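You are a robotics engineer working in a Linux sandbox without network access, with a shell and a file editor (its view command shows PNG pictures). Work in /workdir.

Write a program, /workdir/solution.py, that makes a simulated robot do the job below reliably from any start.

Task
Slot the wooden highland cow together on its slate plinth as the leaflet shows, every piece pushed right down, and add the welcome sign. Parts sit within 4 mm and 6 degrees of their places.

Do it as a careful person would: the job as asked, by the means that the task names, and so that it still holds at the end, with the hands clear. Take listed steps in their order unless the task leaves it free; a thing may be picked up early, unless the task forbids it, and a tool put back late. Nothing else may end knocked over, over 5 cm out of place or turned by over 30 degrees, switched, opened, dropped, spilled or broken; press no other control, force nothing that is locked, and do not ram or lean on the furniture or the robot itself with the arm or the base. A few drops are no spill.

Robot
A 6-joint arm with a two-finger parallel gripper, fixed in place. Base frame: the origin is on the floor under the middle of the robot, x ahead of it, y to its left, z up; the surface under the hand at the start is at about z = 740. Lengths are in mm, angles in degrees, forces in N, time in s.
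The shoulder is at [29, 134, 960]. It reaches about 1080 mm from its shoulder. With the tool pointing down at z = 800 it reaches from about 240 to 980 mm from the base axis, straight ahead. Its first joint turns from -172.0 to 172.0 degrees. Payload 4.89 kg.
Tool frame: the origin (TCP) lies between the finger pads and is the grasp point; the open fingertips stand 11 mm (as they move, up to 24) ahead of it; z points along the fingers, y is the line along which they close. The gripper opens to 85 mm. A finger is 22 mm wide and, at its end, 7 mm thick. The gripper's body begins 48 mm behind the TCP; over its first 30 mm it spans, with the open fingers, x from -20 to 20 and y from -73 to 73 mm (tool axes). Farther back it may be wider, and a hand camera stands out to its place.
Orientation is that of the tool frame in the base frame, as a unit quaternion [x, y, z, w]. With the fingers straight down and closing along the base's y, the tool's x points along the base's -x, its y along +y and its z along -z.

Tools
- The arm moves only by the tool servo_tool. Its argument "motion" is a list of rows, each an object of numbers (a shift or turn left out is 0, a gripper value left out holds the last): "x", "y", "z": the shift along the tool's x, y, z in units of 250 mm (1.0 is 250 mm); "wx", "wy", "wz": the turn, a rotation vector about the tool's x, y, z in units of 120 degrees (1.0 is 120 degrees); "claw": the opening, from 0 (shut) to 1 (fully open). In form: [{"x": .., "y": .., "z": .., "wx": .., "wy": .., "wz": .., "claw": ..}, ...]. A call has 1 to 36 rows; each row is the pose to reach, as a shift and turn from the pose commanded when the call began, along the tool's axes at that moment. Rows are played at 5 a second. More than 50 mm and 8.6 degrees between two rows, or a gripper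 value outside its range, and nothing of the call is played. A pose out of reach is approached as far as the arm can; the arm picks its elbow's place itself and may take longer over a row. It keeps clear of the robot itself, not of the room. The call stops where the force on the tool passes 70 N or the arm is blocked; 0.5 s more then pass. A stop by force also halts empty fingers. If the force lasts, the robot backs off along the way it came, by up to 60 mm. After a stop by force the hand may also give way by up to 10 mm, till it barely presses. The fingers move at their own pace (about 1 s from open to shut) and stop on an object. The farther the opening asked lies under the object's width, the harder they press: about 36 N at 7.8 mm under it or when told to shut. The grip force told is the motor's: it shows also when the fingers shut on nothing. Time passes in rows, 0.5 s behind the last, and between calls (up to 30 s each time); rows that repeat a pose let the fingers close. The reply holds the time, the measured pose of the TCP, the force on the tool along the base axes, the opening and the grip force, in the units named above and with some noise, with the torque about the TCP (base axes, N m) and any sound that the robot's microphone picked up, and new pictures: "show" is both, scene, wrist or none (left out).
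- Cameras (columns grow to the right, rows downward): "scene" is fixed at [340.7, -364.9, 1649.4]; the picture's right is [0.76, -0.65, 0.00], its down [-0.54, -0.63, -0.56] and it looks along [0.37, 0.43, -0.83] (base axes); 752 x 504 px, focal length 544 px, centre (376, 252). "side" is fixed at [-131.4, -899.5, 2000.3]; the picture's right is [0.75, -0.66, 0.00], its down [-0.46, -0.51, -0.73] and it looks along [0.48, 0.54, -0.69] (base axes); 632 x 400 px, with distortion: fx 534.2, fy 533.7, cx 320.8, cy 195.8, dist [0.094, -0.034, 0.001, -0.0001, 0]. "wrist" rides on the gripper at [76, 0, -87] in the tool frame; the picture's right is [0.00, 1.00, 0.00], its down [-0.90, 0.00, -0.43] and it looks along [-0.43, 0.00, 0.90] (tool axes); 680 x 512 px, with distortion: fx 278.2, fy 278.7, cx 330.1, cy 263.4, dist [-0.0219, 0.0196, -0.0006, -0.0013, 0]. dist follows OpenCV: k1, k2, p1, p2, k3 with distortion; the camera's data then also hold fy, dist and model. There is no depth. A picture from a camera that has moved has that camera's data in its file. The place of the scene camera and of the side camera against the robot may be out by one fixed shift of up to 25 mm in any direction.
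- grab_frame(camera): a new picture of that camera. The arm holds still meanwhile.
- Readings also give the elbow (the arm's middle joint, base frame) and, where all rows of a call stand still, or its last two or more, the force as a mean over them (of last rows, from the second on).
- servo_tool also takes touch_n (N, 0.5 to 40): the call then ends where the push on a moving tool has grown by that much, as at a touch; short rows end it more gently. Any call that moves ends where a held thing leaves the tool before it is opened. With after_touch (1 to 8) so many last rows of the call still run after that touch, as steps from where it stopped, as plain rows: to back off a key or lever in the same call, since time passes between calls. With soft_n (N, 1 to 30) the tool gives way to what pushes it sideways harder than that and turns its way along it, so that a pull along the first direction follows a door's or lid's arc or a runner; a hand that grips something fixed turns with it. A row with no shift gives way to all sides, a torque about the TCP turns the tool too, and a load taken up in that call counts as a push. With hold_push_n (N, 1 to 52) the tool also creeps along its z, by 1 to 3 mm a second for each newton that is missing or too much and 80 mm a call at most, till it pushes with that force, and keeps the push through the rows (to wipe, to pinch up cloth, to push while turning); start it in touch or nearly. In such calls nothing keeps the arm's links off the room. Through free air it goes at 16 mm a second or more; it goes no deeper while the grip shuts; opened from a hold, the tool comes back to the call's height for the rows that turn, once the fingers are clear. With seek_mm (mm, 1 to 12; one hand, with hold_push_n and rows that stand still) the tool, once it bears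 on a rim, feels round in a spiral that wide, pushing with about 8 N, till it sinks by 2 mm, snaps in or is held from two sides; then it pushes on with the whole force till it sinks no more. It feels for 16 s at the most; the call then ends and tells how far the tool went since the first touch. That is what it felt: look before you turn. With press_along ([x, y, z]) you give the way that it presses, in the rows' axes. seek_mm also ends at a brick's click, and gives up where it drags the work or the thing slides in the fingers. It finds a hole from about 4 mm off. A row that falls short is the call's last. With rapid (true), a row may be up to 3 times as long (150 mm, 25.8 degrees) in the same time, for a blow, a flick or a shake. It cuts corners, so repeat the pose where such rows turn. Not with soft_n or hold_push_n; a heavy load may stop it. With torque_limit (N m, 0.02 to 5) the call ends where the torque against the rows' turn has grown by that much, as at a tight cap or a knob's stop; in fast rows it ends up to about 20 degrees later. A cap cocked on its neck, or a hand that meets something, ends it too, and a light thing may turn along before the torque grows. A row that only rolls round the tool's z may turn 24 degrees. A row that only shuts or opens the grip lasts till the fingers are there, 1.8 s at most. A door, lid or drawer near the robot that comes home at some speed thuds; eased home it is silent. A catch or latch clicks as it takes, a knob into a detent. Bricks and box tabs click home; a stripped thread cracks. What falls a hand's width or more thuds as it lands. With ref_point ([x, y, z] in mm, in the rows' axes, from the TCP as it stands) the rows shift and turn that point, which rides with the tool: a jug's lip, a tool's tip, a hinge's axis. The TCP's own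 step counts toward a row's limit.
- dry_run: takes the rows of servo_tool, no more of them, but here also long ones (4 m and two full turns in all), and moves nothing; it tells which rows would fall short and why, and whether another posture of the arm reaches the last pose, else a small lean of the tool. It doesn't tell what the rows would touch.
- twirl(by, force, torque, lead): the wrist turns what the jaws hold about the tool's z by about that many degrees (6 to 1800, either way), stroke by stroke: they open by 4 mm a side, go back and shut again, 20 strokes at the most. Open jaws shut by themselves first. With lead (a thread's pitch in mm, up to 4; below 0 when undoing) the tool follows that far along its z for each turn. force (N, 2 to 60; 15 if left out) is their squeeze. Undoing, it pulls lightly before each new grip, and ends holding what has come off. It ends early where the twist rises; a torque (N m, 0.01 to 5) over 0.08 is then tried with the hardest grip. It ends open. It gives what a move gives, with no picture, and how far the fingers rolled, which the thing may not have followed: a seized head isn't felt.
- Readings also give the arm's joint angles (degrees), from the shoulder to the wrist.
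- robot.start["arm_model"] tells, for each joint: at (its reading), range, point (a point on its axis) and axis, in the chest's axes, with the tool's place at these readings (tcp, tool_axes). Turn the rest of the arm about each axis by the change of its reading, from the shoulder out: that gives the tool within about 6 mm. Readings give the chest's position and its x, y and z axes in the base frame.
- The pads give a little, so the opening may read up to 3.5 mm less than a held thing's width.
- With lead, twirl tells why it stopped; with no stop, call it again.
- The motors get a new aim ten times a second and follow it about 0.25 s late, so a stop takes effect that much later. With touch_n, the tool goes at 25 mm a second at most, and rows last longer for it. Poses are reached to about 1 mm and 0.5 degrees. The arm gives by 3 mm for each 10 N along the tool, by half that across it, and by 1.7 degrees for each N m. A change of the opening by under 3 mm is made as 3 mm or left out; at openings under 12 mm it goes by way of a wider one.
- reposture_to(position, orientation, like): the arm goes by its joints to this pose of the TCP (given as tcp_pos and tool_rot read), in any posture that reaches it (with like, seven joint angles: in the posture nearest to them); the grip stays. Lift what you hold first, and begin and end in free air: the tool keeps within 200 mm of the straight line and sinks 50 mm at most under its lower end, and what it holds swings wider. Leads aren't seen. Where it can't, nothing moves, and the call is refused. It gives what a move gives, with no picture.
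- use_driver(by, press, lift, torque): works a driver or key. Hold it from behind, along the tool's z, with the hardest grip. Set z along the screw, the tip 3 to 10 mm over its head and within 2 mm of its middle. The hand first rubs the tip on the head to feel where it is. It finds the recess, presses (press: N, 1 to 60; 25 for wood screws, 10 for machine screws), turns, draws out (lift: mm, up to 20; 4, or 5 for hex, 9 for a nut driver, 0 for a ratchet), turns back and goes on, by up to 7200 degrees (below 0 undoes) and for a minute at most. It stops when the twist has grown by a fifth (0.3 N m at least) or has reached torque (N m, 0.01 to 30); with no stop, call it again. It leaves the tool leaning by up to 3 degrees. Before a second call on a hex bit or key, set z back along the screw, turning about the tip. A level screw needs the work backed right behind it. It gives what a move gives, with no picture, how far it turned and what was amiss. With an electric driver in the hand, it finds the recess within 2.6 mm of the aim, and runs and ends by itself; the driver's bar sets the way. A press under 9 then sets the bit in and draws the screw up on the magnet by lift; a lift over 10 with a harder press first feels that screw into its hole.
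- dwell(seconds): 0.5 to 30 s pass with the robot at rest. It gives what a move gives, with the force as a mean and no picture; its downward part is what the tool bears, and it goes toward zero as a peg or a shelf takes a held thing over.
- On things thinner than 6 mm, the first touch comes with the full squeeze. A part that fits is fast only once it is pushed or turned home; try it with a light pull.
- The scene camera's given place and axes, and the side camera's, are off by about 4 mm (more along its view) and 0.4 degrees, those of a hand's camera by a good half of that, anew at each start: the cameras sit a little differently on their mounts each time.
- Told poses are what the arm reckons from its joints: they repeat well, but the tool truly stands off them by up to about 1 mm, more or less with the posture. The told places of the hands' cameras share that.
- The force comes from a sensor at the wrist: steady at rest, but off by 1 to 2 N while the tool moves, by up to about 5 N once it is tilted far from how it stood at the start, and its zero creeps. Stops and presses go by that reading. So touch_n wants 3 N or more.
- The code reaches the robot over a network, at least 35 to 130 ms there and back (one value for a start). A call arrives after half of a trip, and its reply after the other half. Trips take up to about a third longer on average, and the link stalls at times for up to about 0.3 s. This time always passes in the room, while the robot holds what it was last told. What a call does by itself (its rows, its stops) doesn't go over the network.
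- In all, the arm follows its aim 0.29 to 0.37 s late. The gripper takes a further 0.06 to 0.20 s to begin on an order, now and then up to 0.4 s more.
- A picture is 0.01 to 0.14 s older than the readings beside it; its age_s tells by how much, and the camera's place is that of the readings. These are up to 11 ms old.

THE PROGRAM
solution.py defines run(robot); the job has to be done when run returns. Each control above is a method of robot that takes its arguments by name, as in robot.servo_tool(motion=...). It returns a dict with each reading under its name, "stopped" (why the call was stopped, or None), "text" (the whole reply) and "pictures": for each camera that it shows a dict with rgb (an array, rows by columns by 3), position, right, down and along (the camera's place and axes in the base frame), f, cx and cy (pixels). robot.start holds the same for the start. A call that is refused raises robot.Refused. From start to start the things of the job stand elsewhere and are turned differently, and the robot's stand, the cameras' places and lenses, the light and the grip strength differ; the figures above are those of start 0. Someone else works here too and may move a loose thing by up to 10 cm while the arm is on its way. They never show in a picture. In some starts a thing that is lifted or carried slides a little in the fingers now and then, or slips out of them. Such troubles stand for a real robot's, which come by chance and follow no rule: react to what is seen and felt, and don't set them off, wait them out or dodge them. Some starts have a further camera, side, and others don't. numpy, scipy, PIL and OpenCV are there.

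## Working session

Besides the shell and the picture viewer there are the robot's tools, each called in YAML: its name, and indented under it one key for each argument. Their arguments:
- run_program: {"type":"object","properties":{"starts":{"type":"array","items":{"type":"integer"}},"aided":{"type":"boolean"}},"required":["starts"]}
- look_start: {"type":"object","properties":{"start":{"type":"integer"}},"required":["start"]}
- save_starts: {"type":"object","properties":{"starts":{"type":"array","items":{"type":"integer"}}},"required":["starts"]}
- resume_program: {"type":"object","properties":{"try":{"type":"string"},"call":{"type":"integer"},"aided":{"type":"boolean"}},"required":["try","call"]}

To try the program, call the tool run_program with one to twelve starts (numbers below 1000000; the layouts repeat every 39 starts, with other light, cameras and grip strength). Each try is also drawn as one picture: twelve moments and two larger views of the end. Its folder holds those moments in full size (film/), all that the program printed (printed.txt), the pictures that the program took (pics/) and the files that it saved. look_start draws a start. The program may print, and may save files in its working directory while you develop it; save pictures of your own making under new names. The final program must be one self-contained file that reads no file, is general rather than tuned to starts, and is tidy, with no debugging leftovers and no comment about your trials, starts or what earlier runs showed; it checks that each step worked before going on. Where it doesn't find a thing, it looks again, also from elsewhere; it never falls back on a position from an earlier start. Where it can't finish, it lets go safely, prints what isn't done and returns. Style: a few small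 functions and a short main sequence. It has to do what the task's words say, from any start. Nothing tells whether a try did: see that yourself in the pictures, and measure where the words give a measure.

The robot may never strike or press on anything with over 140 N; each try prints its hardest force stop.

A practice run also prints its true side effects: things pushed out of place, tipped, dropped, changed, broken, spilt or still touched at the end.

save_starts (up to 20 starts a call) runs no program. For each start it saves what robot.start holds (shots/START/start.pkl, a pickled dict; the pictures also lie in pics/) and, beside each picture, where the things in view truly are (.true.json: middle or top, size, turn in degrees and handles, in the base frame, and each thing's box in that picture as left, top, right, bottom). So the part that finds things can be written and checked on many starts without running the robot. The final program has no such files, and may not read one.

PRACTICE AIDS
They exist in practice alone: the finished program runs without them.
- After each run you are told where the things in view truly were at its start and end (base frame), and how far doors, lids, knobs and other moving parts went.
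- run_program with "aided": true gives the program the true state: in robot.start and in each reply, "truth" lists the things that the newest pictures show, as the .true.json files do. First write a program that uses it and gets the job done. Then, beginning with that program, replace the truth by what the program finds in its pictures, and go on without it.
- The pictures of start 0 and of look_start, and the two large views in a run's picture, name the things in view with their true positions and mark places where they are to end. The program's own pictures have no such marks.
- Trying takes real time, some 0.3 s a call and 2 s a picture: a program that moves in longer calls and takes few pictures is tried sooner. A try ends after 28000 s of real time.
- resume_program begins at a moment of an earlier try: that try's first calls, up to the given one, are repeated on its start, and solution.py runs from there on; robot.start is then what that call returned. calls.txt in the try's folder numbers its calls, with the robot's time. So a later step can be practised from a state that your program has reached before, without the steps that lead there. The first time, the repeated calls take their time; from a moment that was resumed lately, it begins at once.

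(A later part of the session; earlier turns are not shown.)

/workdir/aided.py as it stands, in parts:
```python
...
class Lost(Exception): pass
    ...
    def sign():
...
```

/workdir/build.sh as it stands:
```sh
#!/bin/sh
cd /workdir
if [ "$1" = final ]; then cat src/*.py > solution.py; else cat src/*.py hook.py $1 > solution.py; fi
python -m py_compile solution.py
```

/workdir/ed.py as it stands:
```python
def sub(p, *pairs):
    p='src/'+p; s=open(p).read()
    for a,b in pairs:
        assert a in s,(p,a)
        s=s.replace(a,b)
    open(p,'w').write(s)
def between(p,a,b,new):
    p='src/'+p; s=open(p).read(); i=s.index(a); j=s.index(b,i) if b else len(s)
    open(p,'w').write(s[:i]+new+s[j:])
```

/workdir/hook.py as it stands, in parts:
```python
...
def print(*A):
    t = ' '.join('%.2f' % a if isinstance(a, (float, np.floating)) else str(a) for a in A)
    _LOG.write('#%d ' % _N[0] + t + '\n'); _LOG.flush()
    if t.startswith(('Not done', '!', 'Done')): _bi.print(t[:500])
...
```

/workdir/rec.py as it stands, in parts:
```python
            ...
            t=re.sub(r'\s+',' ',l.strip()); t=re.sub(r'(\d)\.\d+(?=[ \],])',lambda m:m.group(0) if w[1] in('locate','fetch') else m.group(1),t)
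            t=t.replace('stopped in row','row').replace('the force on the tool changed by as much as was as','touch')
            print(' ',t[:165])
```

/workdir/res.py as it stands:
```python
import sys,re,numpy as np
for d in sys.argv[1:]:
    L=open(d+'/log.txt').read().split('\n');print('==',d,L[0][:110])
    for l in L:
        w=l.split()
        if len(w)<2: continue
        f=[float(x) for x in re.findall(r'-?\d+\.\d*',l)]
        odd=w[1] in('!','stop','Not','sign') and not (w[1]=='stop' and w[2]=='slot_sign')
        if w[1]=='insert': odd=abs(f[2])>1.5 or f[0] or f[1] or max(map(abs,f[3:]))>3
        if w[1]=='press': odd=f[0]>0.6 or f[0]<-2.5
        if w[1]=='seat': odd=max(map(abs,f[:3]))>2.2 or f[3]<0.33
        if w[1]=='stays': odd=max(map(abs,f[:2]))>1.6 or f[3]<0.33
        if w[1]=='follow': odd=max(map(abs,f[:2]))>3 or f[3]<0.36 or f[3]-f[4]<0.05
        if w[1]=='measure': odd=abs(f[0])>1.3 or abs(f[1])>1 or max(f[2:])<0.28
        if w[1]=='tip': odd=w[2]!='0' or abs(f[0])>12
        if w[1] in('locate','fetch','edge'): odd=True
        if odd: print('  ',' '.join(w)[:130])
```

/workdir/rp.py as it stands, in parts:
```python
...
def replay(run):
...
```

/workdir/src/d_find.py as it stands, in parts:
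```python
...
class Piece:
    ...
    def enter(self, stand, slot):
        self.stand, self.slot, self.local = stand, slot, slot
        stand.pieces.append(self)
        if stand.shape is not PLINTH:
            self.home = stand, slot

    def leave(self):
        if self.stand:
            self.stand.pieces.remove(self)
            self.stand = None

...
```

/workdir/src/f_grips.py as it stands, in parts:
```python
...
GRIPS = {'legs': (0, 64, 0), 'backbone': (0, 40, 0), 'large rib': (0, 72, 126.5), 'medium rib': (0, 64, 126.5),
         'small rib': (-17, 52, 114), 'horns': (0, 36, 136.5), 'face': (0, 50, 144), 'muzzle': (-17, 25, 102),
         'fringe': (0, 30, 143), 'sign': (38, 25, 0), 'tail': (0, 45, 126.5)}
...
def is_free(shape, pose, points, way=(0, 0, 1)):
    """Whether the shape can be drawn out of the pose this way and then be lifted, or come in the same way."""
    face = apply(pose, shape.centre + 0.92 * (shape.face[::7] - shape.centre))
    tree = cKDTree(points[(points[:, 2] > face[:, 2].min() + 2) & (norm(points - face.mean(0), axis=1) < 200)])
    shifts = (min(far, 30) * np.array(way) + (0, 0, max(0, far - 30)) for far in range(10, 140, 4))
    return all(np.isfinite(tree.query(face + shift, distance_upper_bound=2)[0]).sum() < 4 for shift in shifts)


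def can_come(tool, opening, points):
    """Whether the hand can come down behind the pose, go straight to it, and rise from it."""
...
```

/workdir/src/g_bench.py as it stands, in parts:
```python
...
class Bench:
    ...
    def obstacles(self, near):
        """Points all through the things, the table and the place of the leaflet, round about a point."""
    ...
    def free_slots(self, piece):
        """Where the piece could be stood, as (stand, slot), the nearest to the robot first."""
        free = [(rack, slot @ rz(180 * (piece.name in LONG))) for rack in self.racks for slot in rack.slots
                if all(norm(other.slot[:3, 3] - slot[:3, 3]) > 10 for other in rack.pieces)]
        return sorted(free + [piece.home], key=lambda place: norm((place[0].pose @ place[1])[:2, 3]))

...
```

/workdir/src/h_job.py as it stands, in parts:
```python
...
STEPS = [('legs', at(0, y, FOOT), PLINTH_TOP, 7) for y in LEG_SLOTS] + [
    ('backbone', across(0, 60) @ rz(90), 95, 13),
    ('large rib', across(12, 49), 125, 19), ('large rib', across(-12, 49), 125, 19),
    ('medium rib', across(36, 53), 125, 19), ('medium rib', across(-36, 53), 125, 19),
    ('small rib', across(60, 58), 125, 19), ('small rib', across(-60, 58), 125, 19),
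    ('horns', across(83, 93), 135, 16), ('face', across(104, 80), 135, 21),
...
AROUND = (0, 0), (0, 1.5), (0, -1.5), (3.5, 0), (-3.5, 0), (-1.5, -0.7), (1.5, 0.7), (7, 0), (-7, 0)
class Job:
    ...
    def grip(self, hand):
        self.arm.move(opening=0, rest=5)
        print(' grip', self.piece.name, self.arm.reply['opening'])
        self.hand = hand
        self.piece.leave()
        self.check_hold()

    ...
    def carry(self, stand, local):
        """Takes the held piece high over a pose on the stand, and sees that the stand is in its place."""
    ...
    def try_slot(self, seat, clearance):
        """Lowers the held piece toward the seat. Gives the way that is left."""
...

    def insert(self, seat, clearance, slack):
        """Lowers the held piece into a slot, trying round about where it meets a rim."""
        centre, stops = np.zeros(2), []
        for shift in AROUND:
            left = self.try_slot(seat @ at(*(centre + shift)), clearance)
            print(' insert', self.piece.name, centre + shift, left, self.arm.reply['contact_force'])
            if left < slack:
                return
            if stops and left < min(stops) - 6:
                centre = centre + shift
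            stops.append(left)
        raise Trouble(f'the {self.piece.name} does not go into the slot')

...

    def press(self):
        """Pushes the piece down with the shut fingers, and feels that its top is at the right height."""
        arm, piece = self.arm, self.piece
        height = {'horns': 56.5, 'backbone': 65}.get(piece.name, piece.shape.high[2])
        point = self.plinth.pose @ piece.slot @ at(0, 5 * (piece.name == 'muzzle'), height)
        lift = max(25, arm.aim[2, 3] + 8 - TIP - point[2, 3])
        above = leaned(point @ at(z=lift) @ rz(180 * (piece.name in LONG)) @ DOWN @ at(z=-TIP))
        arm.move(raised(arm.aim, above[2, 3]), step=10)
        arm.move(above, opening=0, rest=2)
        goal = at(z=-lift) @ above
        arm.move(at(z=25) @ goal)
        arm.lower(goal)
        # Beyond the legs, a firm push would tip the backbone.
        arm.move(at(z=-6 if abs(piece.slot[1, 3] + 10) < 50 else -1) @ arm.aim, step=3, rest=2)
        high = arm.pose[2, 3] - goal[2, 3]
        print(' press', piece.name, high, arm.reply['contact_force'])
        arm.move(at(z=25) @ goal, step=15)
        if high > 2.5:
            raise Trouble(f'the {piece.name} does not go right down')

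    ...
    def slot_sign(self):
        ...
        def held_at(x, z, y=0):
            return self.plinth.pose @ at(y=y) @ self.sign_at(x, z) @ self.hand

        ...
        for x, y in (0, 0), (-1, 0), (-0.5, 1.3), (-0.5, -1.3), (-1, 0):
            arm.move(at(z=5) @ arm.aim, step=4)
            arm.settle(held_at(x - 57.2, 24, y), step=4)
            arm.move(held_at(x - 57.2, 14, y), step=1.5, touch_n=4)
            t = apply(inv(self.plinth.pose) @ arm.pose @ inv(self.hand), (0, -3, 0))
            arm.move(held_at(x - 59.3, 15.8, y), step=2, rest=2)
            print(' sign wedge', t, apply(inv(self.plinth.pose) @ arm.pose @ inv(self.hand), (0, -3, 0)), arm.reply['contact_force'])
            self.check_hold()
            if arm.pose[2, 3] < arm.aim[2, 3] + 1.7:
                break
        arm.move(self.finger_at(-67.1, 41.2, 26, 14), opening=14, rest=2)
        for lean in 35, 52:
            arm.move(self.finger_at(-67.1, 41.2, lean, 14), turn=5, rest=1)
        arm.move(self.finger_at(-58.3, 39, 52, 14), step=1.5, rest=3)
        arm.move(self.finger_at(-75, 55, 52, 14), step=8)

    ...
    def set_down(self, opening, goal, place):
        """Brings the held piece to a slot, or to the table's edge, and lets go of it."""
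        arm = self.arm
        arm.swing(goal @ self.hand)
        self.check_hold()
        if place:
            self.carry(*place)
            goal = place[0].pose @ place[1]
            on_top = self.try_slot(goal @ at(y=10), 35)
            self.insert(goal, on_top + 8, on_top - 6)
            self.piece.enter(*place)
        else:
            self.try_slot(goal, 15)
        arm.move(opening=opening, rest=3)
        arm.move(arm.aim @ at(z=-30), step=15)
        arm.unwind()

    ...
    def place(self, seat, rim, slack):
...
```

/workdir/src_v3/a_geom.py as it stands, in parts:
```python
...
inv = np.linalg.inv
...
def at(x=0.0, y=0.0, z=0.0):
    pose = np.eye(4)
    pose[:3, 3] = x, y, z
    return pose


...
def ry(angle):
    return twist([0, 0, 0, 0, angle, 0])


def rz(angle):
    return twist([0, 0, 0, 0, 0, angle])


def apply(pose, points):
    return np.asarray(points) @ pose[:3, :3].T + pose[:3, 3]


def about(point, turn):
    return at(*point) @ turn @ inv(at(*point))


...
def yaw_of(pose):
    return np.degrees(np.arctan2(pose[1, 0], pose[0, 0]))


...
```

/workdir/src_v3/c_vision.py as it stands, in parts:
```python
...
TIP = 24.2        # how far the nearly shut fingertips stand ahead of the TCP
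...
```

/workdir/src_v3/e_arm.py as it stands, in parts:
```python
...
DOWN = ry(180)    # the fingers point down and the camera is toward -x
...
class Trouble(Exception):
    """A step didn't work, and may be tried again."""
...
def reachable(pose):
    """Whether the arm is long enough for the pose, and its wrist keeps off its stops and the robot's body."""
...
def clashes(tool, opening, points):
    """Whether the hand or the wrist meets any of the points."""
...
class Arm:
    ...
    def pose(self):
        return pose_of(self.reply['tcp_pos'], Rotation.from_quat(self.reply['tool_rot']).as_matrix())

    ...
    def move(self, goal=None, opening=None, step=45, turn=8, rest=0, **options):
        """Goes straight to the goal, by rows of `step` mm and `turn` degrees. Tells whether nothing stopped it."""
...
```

View /workdir/v/a.png

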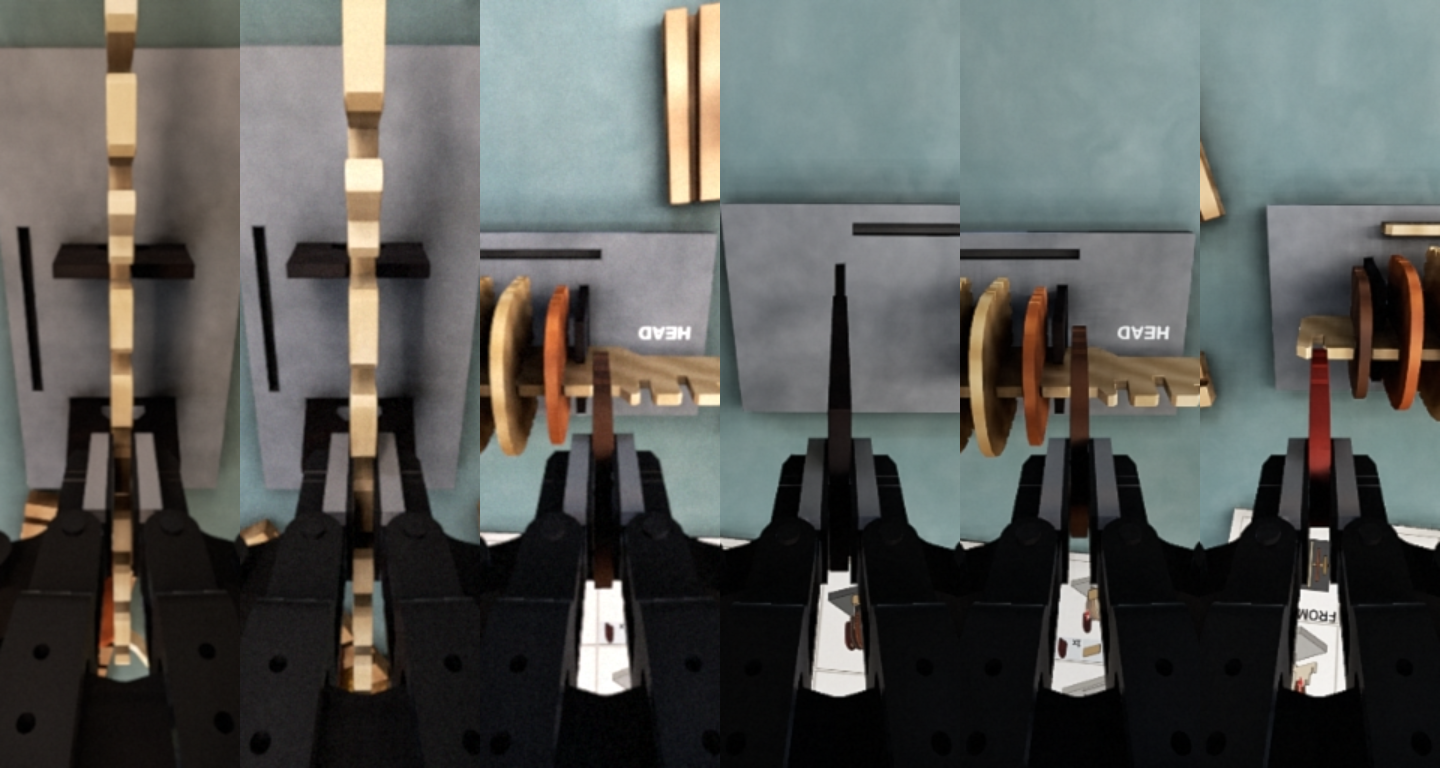

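```bash
cd /workdir && for r in runs/020* runs/022* runs/035* runs/036* runs/037*; do grep -H -E "left the tool|not in the hand|locate" $r/log.txt 2>/dev/null | cut -c1-150 | sed 's/stopped in//; s/the held thing left.*//; s/runs.//; s/.log.txt//' | head -4; done; cat src/d_find.py | sed -n 1,110p
```

```text
020_start42:#76 ! the large rib is not in the hand [709.5 373.9 867.5]
020_start42:#77   stop rise [709.6, 373.9, 885.9] 0.00 [-0.2, 0.8, -0.8]  row 1: 
020_start47:#177 ! the medium rib is not in the hand [840.7 -48.5 902.3]
020_start51:#138 ! the medium rib is not in the hand [ 737.9 -375.3  859.5]
020_start51:#139   stop rise [737.9, -375.4, 881.7] 0.00 [0.2, -0.4, -0.2]  row 1: 
022_start0:#40 ! Trouble: the legs is not in the hand
022_start0:#41   stop rise [738.9, -282.4, 961.6] 0.00 [0.1, 0.3, -0.8]  row 1: 
022_start0:#49  locate legs (array([ 617, -259,  771], dtype=int32), 0.37, None) (array([ 626, -262,  783], dtype=int32), 0.28, None) (ar
022_start0:#62  locate legs (array([ 934, -131,  896], dtype=int32), 0.19, None) (array([ 945, -168,  945], dtype=int32), 0.19, None) (ar
022_start38:#57   stop rise [991.0, 203.4, 922.2] 0.00 [0.4, 0.6, -0.1]  row 2: 
022_start38:#57 ! Trouble: the backbone is not in the hand
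022_start38:#66  locate backbone (array([981, 198, 763], dtype=int32), 0.59, None) (array([938, -39, 833], dtype=int32), 0.18, 'plinth') 
022_start38:#74   stop set_down [742.2, -20.6, 1000.7] 9.90 [0.3, 0.2, 0.2]  row 11: 
022_start46:#264   stop pick [727.4, -470.0, 824.8] 0.00 [0.4, -0.8, 0.0]  row 5: 
022_start46:#264 ! Trouble: the fringe is not in the hand
022_start46:#273  locate fringe (array([ 724, -469,  768], dtype=int32), 0.37, 'rack') (array([ 724, -469,  768], dtype=int32), 0.37, 'ra
022_start46:#281   stop rise [724.8, -468.8, 973.0] 0.00 [0.8, -0.3, -0.1]  row 4: 
022_start47:#372   stop settle [807.2, -7.0, 972.1] 0.00 [-0.2, 0.6, -0.5]  row 10: 
022_start47:#372 ! Trouble: the fringe is not in the hand
022_start47:#381  locate fringe (array([ 779, -115,  783], dtype=int32), 0.55, None) (array([ 776, -114,  783], dtype=int32), 0.31, None)
035_start102:#59   stop settle [838.5, -107.5, 887.0] 0.00 [0.3, 0.3, 0.1]  row 5: 
035_start102:#61 ! Trouble: the legs is not in the hand
035_start102:#83  locate legs [ 834 -109  797] 0.47 None | [ 824 -109  806] 0.32 None | [ 837 -108  793] 0.29 plinth | [714 297 793] 0.16
035_start103:#344  locate sign [788  48 743] 0.74 None | [788  48 743] 0.70 None | [834  50 764] 0.24 plinth | [1009 -219  764] 0.16 sign
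035_start105:#261   stop settle [773.5, 85.6, 967.2] 0.00 [0.2, 0.4, 0.2]  row 5: 
035_start105:#261 ! Trouble: the muzzle is not in the hand
035_start105:#283  locate muzzle [945 -44 761] 0.23 None | [952 -64 767] 0.22 None | [789  86 831] 0.16 plinth | [695 216 767] 0.08 rack 
035_start105:#308  locate muzzle [789  52 784] 0.25 None | [791  51 779] 0.20 None | [700 218 767] 0.10 rack | up -0.41
035_start106:#40   stop rise [726.0, 431.5, 946.5] 0.00 [-0.5, 0.4, 0.1]  row 2: 
035_start106:#40 ! Trouble: the legs is not in the hand
035_start106:#62  locate legs [742 447 798] 0.51 None | [724 464 800] 0.25 None | [721 435 793] 0.14 rack | [844 134 793] 0.11 plinth | u
035_start106:#100  locate legs [615 139 744] 0.69 None | [728 463 789] 0.18 None | [726 427 793] 0.15 rack | [844 134 793] 0.11 plinth | 
035_start110:#333   stop settle [800.5, -277.1, 971.4] 0.00 [0.5, -0.4, 0.0]  row 5: 
035_start110:#333 ! Trouble: the fringe is not in the hand
035_start110:#355  locate fringe [ 775 -365  761] 0.43 None | [ 757 -441  768] 0.18 rack | [ 757 -441  768] 0.18 rack | [892  62 868] 0.1
035_start110:#393  locate fringe [661 -88 743] 0.47 None | [ 758 -441  768] 0.18 rack | [ 758 -441  768] 0.18 rack | [892  62 868] 0.11 p
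036_start101:#94  locate face [713   7 743] 0.57 None | [741 284 783] 0.13 rack | [741 284 783] 0.13 rack | up -1.00
036_start101:#123  locate face [673   7 743] 0.55 None | [741 285 783] 0.12 rack | [741 285 783] 0.12 rack | up -1.00
036_start103:#100  locate face [753 103 743] 0.53 None | [816 369 783] 0.09 rack | [816 369 783] 0.09 rack | [893  53 826] 0.04 plinth | 
036_start103:#129  locate face [732  66 743] 0.55 None | [816 369 783] 0.10 rack | [816 369 783] 0.10 rack | [891  53 826] 0.04 plinth | 
036_start104:#94  locate large rib [653  11 743] 0.56 None | [736 304 799] 0.15 None | [703 310 792] 0.15 rack | [786 -44 835] 0.05 plint
036_start104:#123  locate large rib [618 -22 743] 0.54 None | [727 304 801] 0.17 None | [703 307 792] 0.15 rack | [787 -43 835] 0.05 plin
036_start108:#100  locate tail [695  -2 743] 0.46 None | [791 -55 776] 0.24 None | [ 786 -256  777] 0.08 rack | [844 -51 820] 0.04 plinth
036_start108:#129  locate tail [709 -45 743] 0.47 None | [ 794 -285  774] 0.10 None | [ 788 -259  777] 0.06 rack | [844 -51 820] 0.04 pli
037_start101:#56 ! Trouble: the legs is not in the hand
037_start101:#57   stop rise [841.5, -56.4, 965.5] 0.00 [-0.4, -0.1, -0.2]  row 1: 
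037_start101:#78  locate legs [840 -56 793] 0.55 plinth | [830 -50 803] 0.27 None | [740 316 793] 0.08 rack | up -0.00
037_start111:#135   stop settle [838.0, 78.5, 989.2] 0.00 [-0.1, 0.0, 1.0]  row 7: 
037_start111:#135 ! Trouble: the medium rib is not in the hand
037_start111:#157  locate medium rib [745 137 756] 0.49 None | [763 314 787] 0.09 rack | [763 314 787] 0.09 rack | up 0.96
037_start111:#186  locate medium rib [736 136 754] 0.51 None | [760 315 787] 0.10 rack | [760 315 787] 0.10 rack | up -0.97


# ---------------------------------------------------------------- finding things

CELL = 2.0        # of the maps of the table


class Piece:
    """`slot` is the piece's place in its stand, `local` how it was last seen to stand there."""

    def __init__(self, name, stand, slot):
        self.name, self.shape, self.stand, self.colour = name, SHAPES[name], None, None
        self.enter(stand, slot)

    def enter(self, stand, slot):
        self.stand, self.slot, self.local = stand, slot, slot
        stand.pieces.append(self)
        if stand.shape is not PLINTH:
            self.home = stand, slot

    def leave(self):
        if self.stand:
            self.stand.pieces.remove(self)
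            self.stand = None

    def colours(self, views, pose, others):
        """What the views show where the piece's faces would be."""
        points = apply(pose, self.shape.centre + 0.85 * (self.shape.face[::9] - self.shape.centre))
        return np.vstack([sample(view.image, view.project(points)[None])[0, view.sees(points, others)] for view in views])

    def likeness(self, views, pose, others):
        """1 where the views show the piece's colour at the pose, in whatever light, and down to 0.55 where not."""
        if self.colour is None:
            return 1.0
        (r, g, b), (red, green, blue) = self.colour, self.colours(views, pose, others).T
        hue = np.abs(green - blue - (g - b) / max(r - b, 1) * (red - blue)) < 4 + 0.11 * (red - blue)
        full = (red - blue + 3) / (red + 10) > 0.3 * (r - b) / (r + 10)
        alike = (hue | (red > 240)) & full & (red > 0.3 * r - 3) & (red < 7 * r + 40)
        return np.interp(alike.sum() / (len(alike) + 1), (0.15, 0.6), (0.55, 1))


class Stand:
    """A loose thing on the table that pieces stand in: a rack, a holder or the plinth."""

    def __init__(self, name, shape, slots=()):
        self.name, self.shape, self.slots, self.pieces = name, shape, slots, []
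        self.half = np.abs(shape.points[:, :2]).max(0)
        self.pose = None

    def covers(self, pose, points, margin=0):
        return (np.abs(apply(inv(pose), points)[..., :2]) < self.half + margin).all(-1)

    def parts(self):
        return [(self.shape, np.eye(4))] + [(piece.shape, piece.local) for piece in self.pieces]

    def things(self, but=None):
        return [(self.shape, self.pose)] + [(p.shape, self.pose @ p.local) for p in self.pieces if p is not but]


def level_grid(centre, half, height):
    xs, ys = (np.arange(c - h, c + h, CELL) for c, h in zip(centre, half))
    return np.stack(np.meshgrid(xs, ys, [height]), -1)[:, :, 0]


def edge_map(views, grid):
    """The views' edges laid on a level grid, as complex numbers with twice the edges' angle."""
    total, count = 0, 0.3
    for view in views:
        seen = view.sees(grid.reshape(-1, 3), []).reshape(grid.shape[:2])
        flat = np.sqrt(sample(view.image, view.project(grid)).clip(0) + 20)
        square = ((cv2.Sobel(flat, -1, 1, 0) + 1j * cv2.Sobel(flat, -1, 0, 1)) ** 2).sum(2)
        total, count = total + seen * square / (np.abs(square) + 12), count + seen
    return total / count


def candidates(views, shape, centre, half, yaws, count):
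    """Poses at which the top face of the shape best matches the views."""
    grid = level_grid(centre, half, TABLE + shape.points[0, 2])
    edges = edge_map(views, grid)
    maps = [cv2.GaussianBlur(np.float32(part), (0, 0), 0.8) for part in (edges.real, edges.imag)]
    radius = int(norm(shape.points[:, :2], axis=1).max() / CELL) + 2
    best, turn = np.zeros((2, *edges.shape))
    for yaw in yaws:
        cells = np.rint(apply(rz(yaw), shape.points) / CELL).astype(int) + radius
        steps = apply(rz(yaw), shape.steps)
        kernel = np.zeros((2 * radius + 1,) * 2, complex)
        kernel[cells[:, 1], cells[:, 0]] = -np.exp(2j * np.arctan2(steps[:, 1], steps[:, 0]))
        score = sum(cv2.filter2D(m, -1, np.float32(k), borderType=cv2.BORDER_CONSTANT)
                    for m, k in zip(maps, (kernel.real, kernel.imag)))
        best, turn = np.maximum(score, best), np.where(score > best, yaw, turn)
    rows, cols = np.nonzero((best == cv2.dilate(best, np.ones((7, 7)))) & (best > 0))
    order = np.argsort(-best[rows, cols])[:count]
    return [at(*grid[r, c, :2], TABLE) @ rz(turn[r, c]) for r, c in zip(rows[order], cols[order])]


def placings(views, stand, poses, others=()):
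    """The stand fitted from each of the poses, as (pose, score), the best first."""
    fits = [fit(views, pose, stand.parts(), [6 * X, 6 * Y, 2.5 * RZ], others) for pose in poses]
    return sorted(fits, key=lambda found: -found[1])


def arrange(views, stands):
    """Where on the table the stands are: the best fitting places at which none overlaps another."""
    options = []
    for stand in stands:
        poses = candidates(views, stand.shape, (850, 0), (330, 700), np.arange(-90, 90, 2.0), 10)
        options.append(placings(views, stand, [pose @ rz(turn) for pose in poses for turn in (0, 180)])[:12])
    for choice in sorted(itertools.product(*options), key=lambda choice: -sum(score for _, score in choice)):
        pairs = itertools.permutations(zip(stands, choice), 2)
        if not any(a.covers(p, apply(q, b.shape.points[::6]), -5).any() for (a, (p, _)), (b, (q, _)) in pairs):
```

```bash
cd /workdir && cat cs.py | head -40; cat rp.py | head -30; cat inject.py; sed -n 110,150p src/d_find.py
```

```text
"""All locate cases: yields dict(name, job, V (raw view dicts), O, seat, truth centre or None)."""
from dev import *
import drops2
def nat(run):
    D,S=data.load(run,True); O=D[:18]
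    for s in S:
        st=s['state']; V=[d for d in D if d['call']>s['call']][:18]
        class R: start=dict(tcp_pos=[0,0,0],tool_rot=[0,1,0,0])
        job=Job(R); b=job.bench
        for x,(n,pose,ps) in zip(b.stands,st['stands']):
            x.pose=pose; x.pieces=[]
            for a,sl,l in ps: Piece(a,x,sl).local=l
        b.edge=st['edge']; job.piece=Piece(st['name'],b.stands[st['home'][0]],st['home'][1]); job.piece.leave()
        known=[(p.name,x.pose@p.local) for x in b.stands for p in x.pieces]
        T={tuple(np.round(t['centre'])):t for v in V for t in v['truth'] or [] if NAMES.get(t['name'],t['name'])==st['name']}
        T=[t for t in T.values() if not any(n==st['name'] and norm(p[:2,3]-t['centre'][:2])<8 for n,p in known)]
        for o in O: o['mount']=V[0]['mount']
        M=[d for d in D if d['call']<=s['call'] and 'measure' in d['tag']][-2:]
        yield dict(name=st['name'],job=job,V=V,O=O,M=M,seat=st['seat'],truth=T[0] if T else None,id='%s#%d'%(run.replace('_start','/'),s['call']))
def old():
    for i,d in enumerate(drops2.cases()):
        job=drops2.job_of(d); D=None
        yield dict(name=d['name'],job=job,V=d['views'][:18],O=d['old'][:18],M=d['old'][:18],seat=d['seat'],truth=d['truth'],id='old%d'%i)
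NAT=['035_start%d'%s for s in (102,103,105,106,110)]
def allcases(runs=None):
    if runs is None: yield from old()
    for r in runs or NAT: yield from nat(r)
from dev import *
import resource
def rss(): return resource.getrusage(resource.RUSAGE_SELF).ru_maxrss//1024
def replay(run):
    D=data.load(run); it=iter(D)
    class R: start=dict(tcp_pos=[0,0,0],tool_rot=[0,1,0,0],**{'joint angles':[0]*7})
    job=Job(R); arm=job.arm
    def look(goal,**k):
        v=mkview(next(it)); v.mount=arm.mount; return v
    arm.look=look; arm.move=lambda *a,**k:True
    job.bench.survey([s[0] for s in STEPS if s[0] not in LONG])
    return job,D
if __name__=='__main__':
    job,D=replay('033_start14'); b=job.bench; print('rss',rss())
    legs=[p for s in b.racks for p in s.pieces if p.name=='legs']
    for p,s in zip(legs,STEPS): p.leave(); p.enter(b.plinth,s[1])
    bb=b.holders[0].pieces[0]; bb.leave()
    b.scan=lambda *a:[mkview(v) for v in D[-18:]]
    t=time.time(); print(b.locate(bb,STEPS[2][1])); print(time.time()-t,'rss',rss())


_carry, _pick = Job.carry, Job.pick
_P = {'legs': .3, 'backbone': .5, 'sign': .6, 'large rib': .2, 'medium rib': .2, 'small rib': .2}
def _c(self, stand, local):
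    arm, bench, piece = self.arm, self.bench, self.piece
    if not hasattr(self, 'rng'): self.rng = np.random.default_rng(int(abs(self.plinth.pose[0, 3] * 1e6)))
    rng = self.rng
    if stand is self.plinth and not hasattr(piece, 'tested'):
        piece.tested = True
        if rng.random() < _P.get(piece.name, .4):
            over = leaned(raised(stand.pose @ local, bench.skyline() + 15) @ self.hand)
            if rng.random() < .35:
                arm.move(at(z=rng.uniform(.3, 1) * (over[2, 3] - arm.aim[2, 3])) @ arm.aim); arm.move(opening=9.5, rest=2); how = 'rise'
            else:
                arm.rise(over[2, 3]); way = untwist(inv(arm.aim) @ over); n = int(np.ceil(max(norm(way[:3]) / 45, norm(way[3:]) / 8))); k = rng.integers(0, n)
                rows = [dict(zip(('x', 'y', 'z', 'wx', 'wy', 'wz'), (way * min(1, (i + 1) / n) / np.repeat((250, 120), 3)).tolist()), claw=0 if i < k else 14 / 85) for i in range(k + 3)]
                arm.reply = arm.robot.servo_tool(motion=rows); arm.aim = arm.pose; how = 'traverse %d/%d' % (k, n)
            arm.move(opening=0, rest=4)
            print('! DROP', piece.name, how)
            self.check_hold()
    return _carry(self, stand, local)
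Job.carry = _c
def print(*A, _p=print):
    if A and str(A[0]).startswith('! Trouble') and 'not in the hand' in A[0]: A = (A[0][1:],)
    _p(*A)
def run(robot):
    job = Job(robot)
    job.bench.survey([step[0] for step in STEPS if step[0] not in LONG])
    for step in STEPS:
        try: job.add(*step)
        except (Stuck, robot.Refused) as t:
            print('! STUCK', t); job.let_go()
            if step[0] in ('legs', 'backbone'): return
            job.bench.first_scan = job.bench.scan()
    job.let_go()
        if not any(a.covers(p, apply(q, b.shape.points[::6]), -5).any() for (a, (p, _)), (b, (q, _)) in pairs):
            return choice
    return [(None, 0.0)] * len(stands)


def identify(views, racks, names):
    """Finds out which of the named pieces stands in which slot of the racks."""
    slots = [(rack, slot) for rack in racks for slot in rack.slots]
    for _ in range(2):
        scores = []
        for rack, local in slots:
            others = [(rack.shape, rack.pose)]
            others += [(p.shape, rack.pose @ p.local) for p in rack.pieces if not np.allclose(p.local, local)]
            fits = {name: fit(views, rack.pose @ local, [(SHAPES[name], np.eye(4))], [2 * X, Y], others)[1]
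                    for name in set(names)}
            scores.append([fits[name] for name in names])
        for rack in racks:
            rack.pieces = []
        for row, column in zip(*linear_sum_assignment(scores, maximize=True)):
            Piece(names[column], *slots[row])


def calibrate(views, plinth, mount):
    """Corrects the camera's place on the hand, so that the views of the bare plinth agree with each other."""
    matches = []
    for view in views:
        pose, _ = fit([view], plinth.pose, plinth.parts(), [8 * X, 8 * Y, 2 * RZ])
        pose, score = fit([view], pose, plinth.parts(), [2 * X, 2 * Y, 7 * Z, RZ])
        if score > 0.4:
            edges = Edges(view, [(plinth.shape, pose)], [], 3)
            found, weight = edges.nearest(np.zeros(len(edges.points)), 0.9)
            matches.append((edges, apply(inv(pose), edges.points), found, np.sqrt(weight)))
    if len(matches) < len(views) - 1:
        return False

    def misfit(v):
        mount[:] = twist(v[:6])
        errors = [v / (2.5, 2.5, 4, 0.25, 0.25, 0.25, 30, 30, 30)]
        for edges, points, found, weight in matches:
            pixels = edges.view.project(apply(plinth.pose @ at(*v[6:8]) @ rz(v[8]), points))
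            errors.append(weight * (((pixels - edges.pixels) * edges.normal).sum(1) - found) / 1.5)
```

```bash
cd /workdir && cat > t21.py <<'E'
from rp import *
for run in sys.argv[1:]:
    job,D=replay(run); b=job.bench
    legs=[p for s in b.racks for p in s.pieces if p.name=='legs']
    for p,s in zip(legs,STEPS): p.leave(); p.enter(b.plinth,s[1])
    bb=b.holders[0].pieces[0]; bb.leave(); job.piece=bb
    for z in 40,41,49,55:
      hand=at(0,0,z)@rz(180)@DOWN@at(z=-TIP)
      for st,sl in b.free_slots(bb):
        goal=st.pose@sl; pts=b.obstacles(goal[:3,3])
        print(run,z,st.name,np.int32(goal[:3,3]),is_free(bb.shape,goal,pts),reachable(goal@hand),clashes(goal@hand,16,pts),can_come(goal@hand,16,pts))
E
python t21.py 037_start116 2>&1 | grep -v -E "follow|edge|plinth"
```

```text
037_start116 40 rack [906 272 746] True True True False
037_start116 40 rack [ 891 -321  746] True True False False
037_start116 40 backbone's holder [1021  208  746] True False False False
037_start116 41 rack [906 272 746] True True True False
037_start116 41 rack [ 891 -321  746] True True False False
037_start116 41 backbone's holder [1021  208  746] True False False False
037_start116 49 rack [906 272 746] True True True False
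037_start116 49 rack [ 891 -321  746] True True False False
037_start116 49 backbone's holder [1021  208  746] True False False False
037_start116 55 rack [906 272 746] True True False False
037_start116 55 rack [ 891 -321  746] True True False False
037_start116 55 backbone's holder [1021  208  746] True False False False
```

```bash
cd /workdir && cat ed.py && python - <<'E'
from ed import *
between('src/h_job.py','    def insert(self','    def press(self):','''    def insert(self, seat, clearance, slack, shifts=AROUND):
        """Lowers the held piece into a slot, trying round about where it meets a rim. Tells whether it went in."""
        centre, stops = np.zeros(2), []
        for shift in shifts:
            left = self.try_slot(seat @ at(*(centre + shift)), clearance)
            print(' insert', self.piece.name, centre + shift, left, self.arm.reply['contact_force'])
            if left < slack:
                return True
            if stops and left < min(stops) - 6:
                centre = centre + shift
            stops.append(left)
        return False

    def regrip(self, yaw):
        """Stands the piece on the table, where it rights itself between the loosened fingers, and grips it anew."""
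        arm, plinth = self.arm, self.plinth
        points = self.bench.obstacles(apply(plinth.pose, (-150, 0, 0)))
        for y in 0, 40, -40, 80, -80:
            spot = at(-150, y) @ rz(yaw)
            if is_free(self.piece.shape, plinth.pose @ spot, points) and can_come(plinth.pose @ spot @ self.hand, 13, points):
                self.carry(plinth, spot)
                print(' regrip', y, self.try_slot(plinth.pose @ spot, 35))
                arm.move(opening=12.3, rest=3)
                arm.move(plinth.pose @ spot @ self.hand, step=3, rest=1, touch_n=6)
                return self.grip(self.hand)

    def slot_in(self, seat, rim, slack):
        """Lets the piece down into its seat. If it stops short, it may have slid in the fingers."""
        arm, (_, z, lowest) = self.arm, GRIPS[self.piece.name]
        short = max(0, lowest + 11 * abs(self.hand[0, 2]) - seat[2, 3] - z)
        for shifts in AROUND[:3], AROUND:
            self.carry(self.plinth, seat)
            goal = self.plinth.pose @ seat @ at(z=short)
            if self.insert(goal, rim + 18 - seat[2, 3] - short, max(2.5, slack - short), shifts):
                break
            self.regrip(yaw_of(seat))
        else:
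            raise Trouble(f'the {self.piece.name} does not go into the slot')
        # Between two ribs there is just room for a finger, if it keeps a little to the outer one.
        outward = 1.2 * np.sign(seat[1, 3] + 10) * (rim > 100)
        arm.move(at(*outward * self.plinth.pose[:3, 1]) @ arm.aim, opening=12.3, rest=3)

''')
sub('src/h_job.py',('''            self.insert(goal, on_top + 8, on_top - 6)
''','''            if not self.insert(goal, on_top + 8, on_top - 6):
                raise Trouble(f'the {self.piece.name} does not go into the {place[0].name}')
'''),('''            if arm.pose[2, 3] < arm.aim[2, 3] + 1.7:
                break
''','''            if arm.pose[2, 3] < arm.aim[2, 3] + 1.7:
                break
        else:
            arm.move(held_at(-65, 34), step=10)
            arm.move(held_at(-110, 50))
            raise Trouble('the sign does not go into the slot')
'''))
E
grep -n "def press" -B3 src/h_job.py | head; cat > inj2.py <<'E'


_pick0, _grip0 = Job.pick, Job.grip
def _p2(self, mouth):
    if not hasattr(self, 'rng'): self.rng = np.random.default_rng(int(abs(self.plinth.pose[0, 3] * 1e6)))
    self.fake = not hasattr(self.piece, 'tested') and self.rng.random() < .6
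    self.piece.tested = True
    _pick0(self, mouth)
def _g2(self, hand):
    if getattr(self, 'fake', False):
        self.fake = False; rng = self.rng; p = self.piece
        depth = {'backbone': 65, 'horns': 56}.get(p.name, p.shape.high[2]) - GRIPS[p.name][1]
        dz = rng.uniform(.3, 1) * max(3, depth - 7 - 5 * (GRIPS[p.name][0] != 0)); dx = rng.uniform(-6, 6); a = rng.uniform(-4, 4)
        rest = self.arm.aim @ inv(hand)
        self.arm.move(rest @ at(dx, 0, dz) @ about((0, 0, GRIPS[p.name][1]), ry(a)) @ hand, step=5, rest=1)
        print('! SLIDE', p.name, dx, dz, a)
        _grip0(self, hand)
        self.arm.move(at(z=22) @ self.arm.aim, step=6)
        return
    _grip0(self, hand)
Job.pick, Job.grip = _p2, _g2
E
./build.sh inj2.py
```

```text
def sub(p, *pairs):
    p='src/'+p; s=open(p).read()
    for a,b in pairs:
        assert a in s,(p,a)
        s=s.replace(a,b)
    open(p,'w').write(s)
def between(p,a,b,new):
    p='src/'+p; s=open(p).read(); i=s.index(a); j=s.index(b,i) if b else len(s)
    open(p,'w').write(s[:i]+new+s[j:])
107-        outward = 1.2 * np.sign(seat[1, 3] + 10) * (rim > 100)
108-        arm.move(at(*outward * self.plinth.pose[:3, 1]) @ arm.aim, opening=12.3, rest=3)
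109-
110:    def press(self):
--
168-        arm.move(self.finger_at(-58.3, 39, 52, 14), step=1.5, rest=3)
169-        arm.move(self.finger_at(-75, 55, 52, 14), step=8)
170-
171:    def press_sign(self):
Traceback (most recent call last):
  File "<stdin>", line 2, in <module>
  File "/workdir/ed.py", line 8, in between
    p='src/'+p; s=open(p).read(); i=s.index(a); j=s.index(b,i) if b else len(s)
                  ~~~~^^^
FileNotFoundError: [Errno 2] No such file or directory: 'src/src/h_job.py'
```

```bash
cd /workdir && python - <<'E'
from ed import *
between('h_job.py','    def insert(self','    def press(self):','''    def insert(self, seat, clearance, slack, shifts=AROUND):
        """Lowers the held piece into a slot, trying round about where it meets a rim. Tells whether it went in."""
        centre, stops = np.zeros(2), []
        for shift in shifts:
            left = self.try_slot(seat @ at(*(centre + shift)), clearance)
            print(' insert', self.piece.name, centre + shift, left, self.arm.reply['contact_force'])
            if left < slack:
                return True
            if stops and left < min(stops) - 6:
                centre = centre + shift
            stops.append(left)
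        return False

    def regrip(self, yaw):
        """Stands the piece on the table, where it rights itself between the loosened fingers, and grips it anew."""
        arm, plinth = self.arm, self.plinth
        points = self.bench.obstacles(apply(plinth.pose, (-150, 0, 0)))
        for y in 0, 40, -40, 80, -80:
            spot = at(-150, y) @ rz(yaw)
            goal = plinth.pose @ spot
            if is_free(self.piece.shape, goal, points) and can_come(goal @ self.hand, 13, points):
                self.carry(plinth, spot)
                left = self.try_slot(goal, 35)
                print(' regrip', y, left)
                arm.move(opening=12.3, rest=3)
                arm.move(goal @ self.hand, step=3, rest=1, touch_n=6)
                return self.grip(self.hand)

    def slot_in(self, seat, rim, slack):
        """Lets the piece down into its seat. If it stops short, it may have slid in the fingers."""
        arm, (_, z, lowest) = self.arm, GRIPS[self.piece.name]
        short = max(0, lowest + 11 * abs(self.hand[0, 2]) - seat[2, 3] - z)
        for shifts in AROUND[:3], AROUND:
            self.carry(self.plinth, seat)
            goal = self.plinth.pose @ seat @ at(z=short)
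            if self.insert(goal, rim + 18 - seat[2, 3] - short, max(2.5, slack - short), shifts):
                break
            self.regrip(yaw_of(seat))
        else:
            raise Trouble(f'the {self.piece.name} does not go into the slot')
        # Between two ribs there is just room for a finger, if it keeps a little to the outer one.
        outward = 1.2 * np.sign(seat[1, 3] + 10) * (rim > 100)
        arm.move(at(*outward * self.plinth.pose[:3, 1]) @ arm.aim, opening=12.3, rest=3)

''')
sub('h_job.py',('''            self.insert(goal, on_top + 8, on_top - 6)
''','''            if not self.insert(goal, on_top + 8, on_top - 6):
                raise Trouble(f'the {self.piece.name} does not go into the {place[0].name}')
'''),('''            if arm.pose[2, 3] < arm.aim[2, 3] + 1.7:
                break
''','''            if arm.pose[2, 3] < arm.aim[2, 3] + 1.7:
                break
        else:
            arm.move(held_at(-65, 34), step=10)
            arm.move(held_at(-110, 50))
            raise Trouble('the sign does not go into the slot')
'''))
sub('../res.py',("('locate','fetch','edge')","('locate','fetch','regrip')"))
E
./build.sh inj2.py
```

```text
(no output)
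```

run_program:
  starts: [120,121,122,126]
  aided: true

```text
start 120: the program ran to its end; ended at 853 s after 437 calls; force stops 0; side effects: none; picture: runs/038_start120/film.png
truly, at the start (base frame, mm): large rib middle [710.0, 374.0, 794.0], turned -8.0 degrees; pair of legs middle [705.0, 341.0, 790.0], turned -8.0 degrees; cow face middle [700.0, 307.0, 780.0], turned -8.0 degrees; small rib middle [696.0, 273.0, 783.0], turned -8.0 degrees; cow muzzle middle [691.0, 240.0, 767.0], turned -8.0 degrees; medium rib middle [686.0, 206.0, 789.0], turned -8.0 degrees; cow tail middle [695.0, -227.0, 778.0], turned 9.0 degrees; medium rib middle [701.0, -261.0, 789.0], turned 9.0 degrees; pair of horns middle [706.0, -294.0, 783.0], turned 9.0 degrees; pair of legs middle [711.0, -328.0, 790.0], turned 9.0 degrees; small rib middle [716.0, -362.0, 783.0], turned 9.0 degrees; cow fringe middle [721.0, -395.0, 769.0], turned 9.0 degrees; large rib middle [726.0, -429.0, 794.0], turned 9.0 degrees; cow backbone middle [820.0, 375.0, 783.0], turned -81.0 degrees; welcome sign middle [862.0, -270.0, 765.0], turned -113.0 degrees; slotted holder middle [698.0, 290.0, 749.0], turned -98.0 degrees
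truly, at the end (base frame, mm): large rib middle [790.0, 2.0, 837.0], turned 0.0 degrees; pair of legs middle [790.0, 38.0, 790.0], turned 0.0 degrees; cow face middle [790.0, 94.0, 854.0], turned 0.0 degrees; small rib middle [790.0, 50.0, 835.0], turned 0.0 degrees; cow muzzle middle [790.0, 136.0, 831.0], turned 0.0 degrees; medium rib middle [790.0, 26.0, 836.0], turned 0.0 degrees; cow tail middle [791.0, -94.0, 838.0], turned 0.0 degrees; medium rib middle [790.0, -46.0, 836.0], turned 0.0 degrees; pair of horns middle [790.0, 73.0, 871.0], turned 0.0 degrees; pair of legs middle [790.0, -58.0, 790.0], turned 0.0 degrees; small rib middle [791.0, -70.0, 835.0], turned 0.0 degrees; cow fringe middle [790.0, 115.0, 869.0], turned 0.0 degrees; large rib middle [790.0, -22.0, 837.0], turned -1.0 degrees; cow backbone middle [790.0, 21.0, 837.0], turned -90.0 degrees; welcome sign middle [734.0, 0.0, 765.0], turned -90.0 degrees; slate plinth middle [790.0, 0.0, 750.0], turned -90.0 degrees
! SLIDE legs 0.36 7.98 -1.37
! SLIDE backbone -4.70 5.80 -3.42
! SLIDE large rib -0.99 9.41 0.00
! SLIDE large rib 2.99 8.48 3.86
! SLIDE medium rib 0.69 7.12 0.76
! SLIDE medium rib -2.66 5.06 -3.77
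! SLIDE fringe 3.57 9.66 2.33
! SLIDE tail -1.47 11.35 -1.52
Done

start 121: the program ran to its end; ended at 942 s after 494 calls; force stops 0; side effects: none; picture: runs/038_start121/film.png
truly, at the start (base frame, mm): large rib middle [827.0, 434.0, 794.0], turned -36.0 degrees; pair of legs middle [807.0, 406.0, 790.0], turned -36.0 degrees; cow face middle [787.0, 379.0, 780.0], turned -36.0 degrees; small rib middle [767.0, 351.0, 783.0], turned -36.0 degrees; cow muzzle middle [747.0, 323.0, 767.0], turned -36.0 degrees; medium rib middle [727.0, 296.0, 789.0], turned -36.0 degrees; cow tail middle [729.0, -148.0, 778.0], turned -6.0 degrees; medium rib middle [725.0, -182.0, 789.0], turned -6.0 degrees; pair of horns middle [721.0, -216.0, 783.0], turned -6.0 degrees; pair of legs middle [718.0, -249.0, 790.0], turned -6.0 degrees; small rib middle [714.0, -283.0, 783.0], turned -6.0 degrees; cow fringe middle [710.0, -317.0, 769.0], turned -6.0 degrees; large rib middle [706.0, -351.0, 794.0], turned -6.0 degrees; cow backbone middle [959.0, 272.0, 783.0], turned -86.0 degrees; welcome sign middle [901.0, -267.0, 765.0], turned -99.0 degrees; slotted holder middle [718.0, -249.0, 749.0], turned -96.0 degrees
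truly, at the end (base frame, mm): large rib middle [840.0, 52.0, 837.0], turned 0.0 degrees; pair of legs middle [840.0, 88.0, 790.0], turned 0.0 degrees; cow face middle [841.0, 144.0, 854.0], turned 0.0 degrees; small rib middle [840.0, 100.0, 835.0], turned 0.0 degrees; cow muzzle middle [841.0, 186.0, 831.0], turned 0.0 degrees; medium rib middle [840.0, 76.0, 836.0], turned 0.0 degrees; cow tail middle [839.0, -44.0, 838.0], turned 0.0 degrees; medium rib middle [840.0, 4.0, 836.0], turned -1.0 degrees; pair of horns middle [841.0, 123.0, 871.0], turned -1.0 degrees; pair of legs middle [840.0, -8.0, 790.0], turned 0.0 degrees; small rib middle [840.0, -20.0, 835.0], turned 0.0 degrees; cow fringe middle [841.0, 165.0, 869.0], turned -1.0 degrees; large rib middle [840.0, 28.0, 837.0], turned 0.0 degrees; cow backbone middle [840.0, 70.0, 837.0], turned -90.0 degrees; welcome sign middle [784.0, 54.0, 772.0], turned -90.0 degrees; slate plinth middle [840.0, 50.0, 750.0], turned -90.0 degrees
! SLIDE backbone -0.72 17.19 2.99
! SLIDE large rib 4.87 7.62 2.63
! SLIDE medium rib 0.99 6.51 -0.95
! SLIDE small rib -2.79 7.09 0.59
! SLIDE small rib 2.95 8.64 -1.69
! SLIDE horns -1.30 12.50 2.82
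! SLIDE face 3.32 7.44 -3.02
! SLIDE fringe -1.40 8.30 0.08
! SLIDE sign 5.96 2.82 3.70
Done

start 122: the program ran to its end; ended at 1117 s after 582 calls; force stops 0; side effects: none; picture: runs/038_start122/film.png
truly, at the start (base frame, mm): large rib middle [739.0, 299.0, 794.0], turned -14.0 degrees; pair of legs middle [731.0, 266.0, 790.0], turned -14.0 degrees; cow face middle [723.0, 233.0, 780.0], turned -14.0 degrees; small rib middle [714.0, 200.0, 783.0], turned -14.0 degrees; cow muzzle middle [706.0, 167.0, 767.0], turned -14.0 degrees; medium rib middle [697.0, 134.0, 789.0], turned -14.0 degrees; cow tail middle [655.0, -278.0, 778.0], turned 20.0 degrees; medium rib middle [667.0, -310.0, 789.0], turned 20.0 degrees; pair of horns middle [678.0, -342.0, 783.0], turned 20.0 degrees; pair of legs middle [689.0, -374.0, 790.0], turned 20.0 degrees; small rib middle [701.0, -406.0, 783.0], turned 20.0 degrees; cow fringe middle [712.0, -438.0, 769.0], turned 20.0 degrees; large rib middle [724.0, -470.0, 794.0], turned 20.0 degrees; cow backbone middle [859.0, 244.0, 783.0], turned -104.0 degrees; welcome sign middle [958.0, -320.0, 765.0], turned -114.0 degrees; slotted holder middle [689.0, -374.0, 749.0], turned -70.0 degrees
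truly, at the end (base frame, mm): large rib middle [790.0, -122.0, 837.0], turned 0.0 degrees; pair of legs middle [790.0, -158.0, 790.0], turned 0.0 degrees; cow face middle [790.0, -6.0, 854.0], turned 0.0 degrees; small rib middle [790.0, -50.0, 835.0], turned 0.0 degrees; cow muzzle middle [791.0, 36.0, 831.0], turned 0.0 degrees; medium rib middle [790.0, -74.0, 836.0], turned 0.0 degrees; cow tail middle [790.0, -194.0, 838.0], turned 0.0 degrees; medium rib middle [790.0, -146.0, 836.0], turned 0.0 degrees; pair of horns middle [790.0, -27.0, 871.0], turned 0.0 degrees; pair of legs middle [790.0, -62.0, 790.0], turned 0.0 degrees; small rib middle [790.0, -170.0, 835.0], turned 0.0 degrees; cow fringe middle [791.0, 15.0, 869.0], turned 0.0 degrees; large rib middle [790.0, -98.0, 837.0], turned 0.0 degrees; cow backbone middle [790.0, -80.0, 837.0], turned -90.0 degrees; welcome sign middle [734.0, -100.0, 765.0], turned -90.0 degrees; slate plinth middle [790.0, -100.0, 750.0], turned -90.0 degrees
! SLIDE legs 2.25 6.43 0.58
! Trouble: the legs does not go into the slot
! SLIDE medium rib -5.48 8.04 -3.20
! SLIDE medium rib -1.69 12.15 -1.72
! SLIDE small rib -0.50 8.63 -0.47
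! SLIDE small rib -5.99 8.01 -1.56
! SLIDE horns 4.36 9.91 -2.49
! SLIDE sign -3.88 2.69 -0.47
! Trouble: the sign does not go into the slot
Done

start 126: the program ran to its end; ended at 1377 s after 450 calls; force stops 0; side effects: cow rib on the floor; picture: runs/038_start126/film.png
truly, at the start (base frame, mm): large rib middle [770.0, 448.0, 794.0], turned -8.0 degrees; pair of legs middle [765.0, 414.0, 790.0], turned -8.0 degrees; cow face middle [760.0, 381.0, 780.0], turned -8.0 degrees; small rib middle [755.0, 347.0, 783.0], turned -8.0 degrees; cow muzzle middle [750.0, 313.0, 767.0], turned -8.0 degrees; medium rib middle [745.0, 280.0, 789.0], turned -8.0 degrees; cow tail middle [816.0, -187.0, 778.0], turned -11.0 degrees; medium rib middle [810.0, -220.0, 789.0], turned -11.0 degrees; pair of horns middle [804.0, -253.0, 783.0], turned -11.0 degrees; pair of legs middle [798.0, -287.0, 790.0], turned -11.0 degrees; small rib middle [791.0, -320.0, 783.0], turned -11.0 degrees; cow fringe middle [785.0, -354.0, 769.0], turned -11.0 degrees; large rib middle [779.0, -387.0, 794.0], turned -11.0 degrees; cow backbone middle [949.0, 383.0, 783.0], turned -61.0 degrees; welcome sign middle [959.0, -216.0, 765.0], turned -129.0 degrees; slotted holder middle [798.0, -287.0, 749.0], turned -101.0 degrees
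truly, at the end (base frame, mm): large rib middle [750.0, -110.0, 3.0], turned 11.0 degrees; pair of legs middle [890.0, 88.0, 790.0], turned 0.0 degrees; cow face middle [760.0, 380.0, 780.0], turned -8.0 degrees; small rib middle [755.0, 346.0, 783.0], turned -8.0 degrees; cow muzzle middle [750.0, 313.0, 767.0], turned -8.0 degrees; medium rib middle [745.0, 279.0, 789.0], turned -8.0 degrees; cow tail middle [816.0, -187.0, 778.0], turned -11.0 degrees; medium rib middle [810.0, -220.0, 789.0], turned -11.0 degrees; pair of horns middle [804.0, -253.0, 783.0], turned -11.0 degrees; pair of legs middle [890.0, -8.0, 790.0], turned 0.0 degrees; small rib middle [791.0, -320.0, 783.0], turned -11.0 degrees; cow fringe middle [785.0, -354.0, 769.0], turned -11.0 degrees; large rib middle [779.0, -387.0, 794.0], turned -11.0 degrees; cow backbone middle [890.0, 70.0, 837.0], turned -90.0 degrees; welcome sign middle [959.0, -216.0, 765.0], turned -129.0 degrees; slate plinth middle [890.0, 50.0, 750.0], turned -90.0 degrees
! SLIDE large rib 1.99 5.77 -3.54
! Trouble: the large rib is not in the hand
! Trouble: the large rib is not in the hand
! Trouble: the large rib is not in the hand
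! Trouble: the large rib is not in the hand
! Trouble: the large rib is not in the hand
! Trouble: the large rib is not in the hand
! Trouble: the large rib is not in the hand
! Trouble: the large rib is not in the hand
! Trouble: the large rib is not in the hand
! Trouble: the large rib is not in the hand
! Trouble: the large rib is not in the hand
Not done, as the large rib was not found: large rib, large rib, medium rib, medium rib, small rib, small rib, horns, face, muzzle, fringe, sign, tail
```

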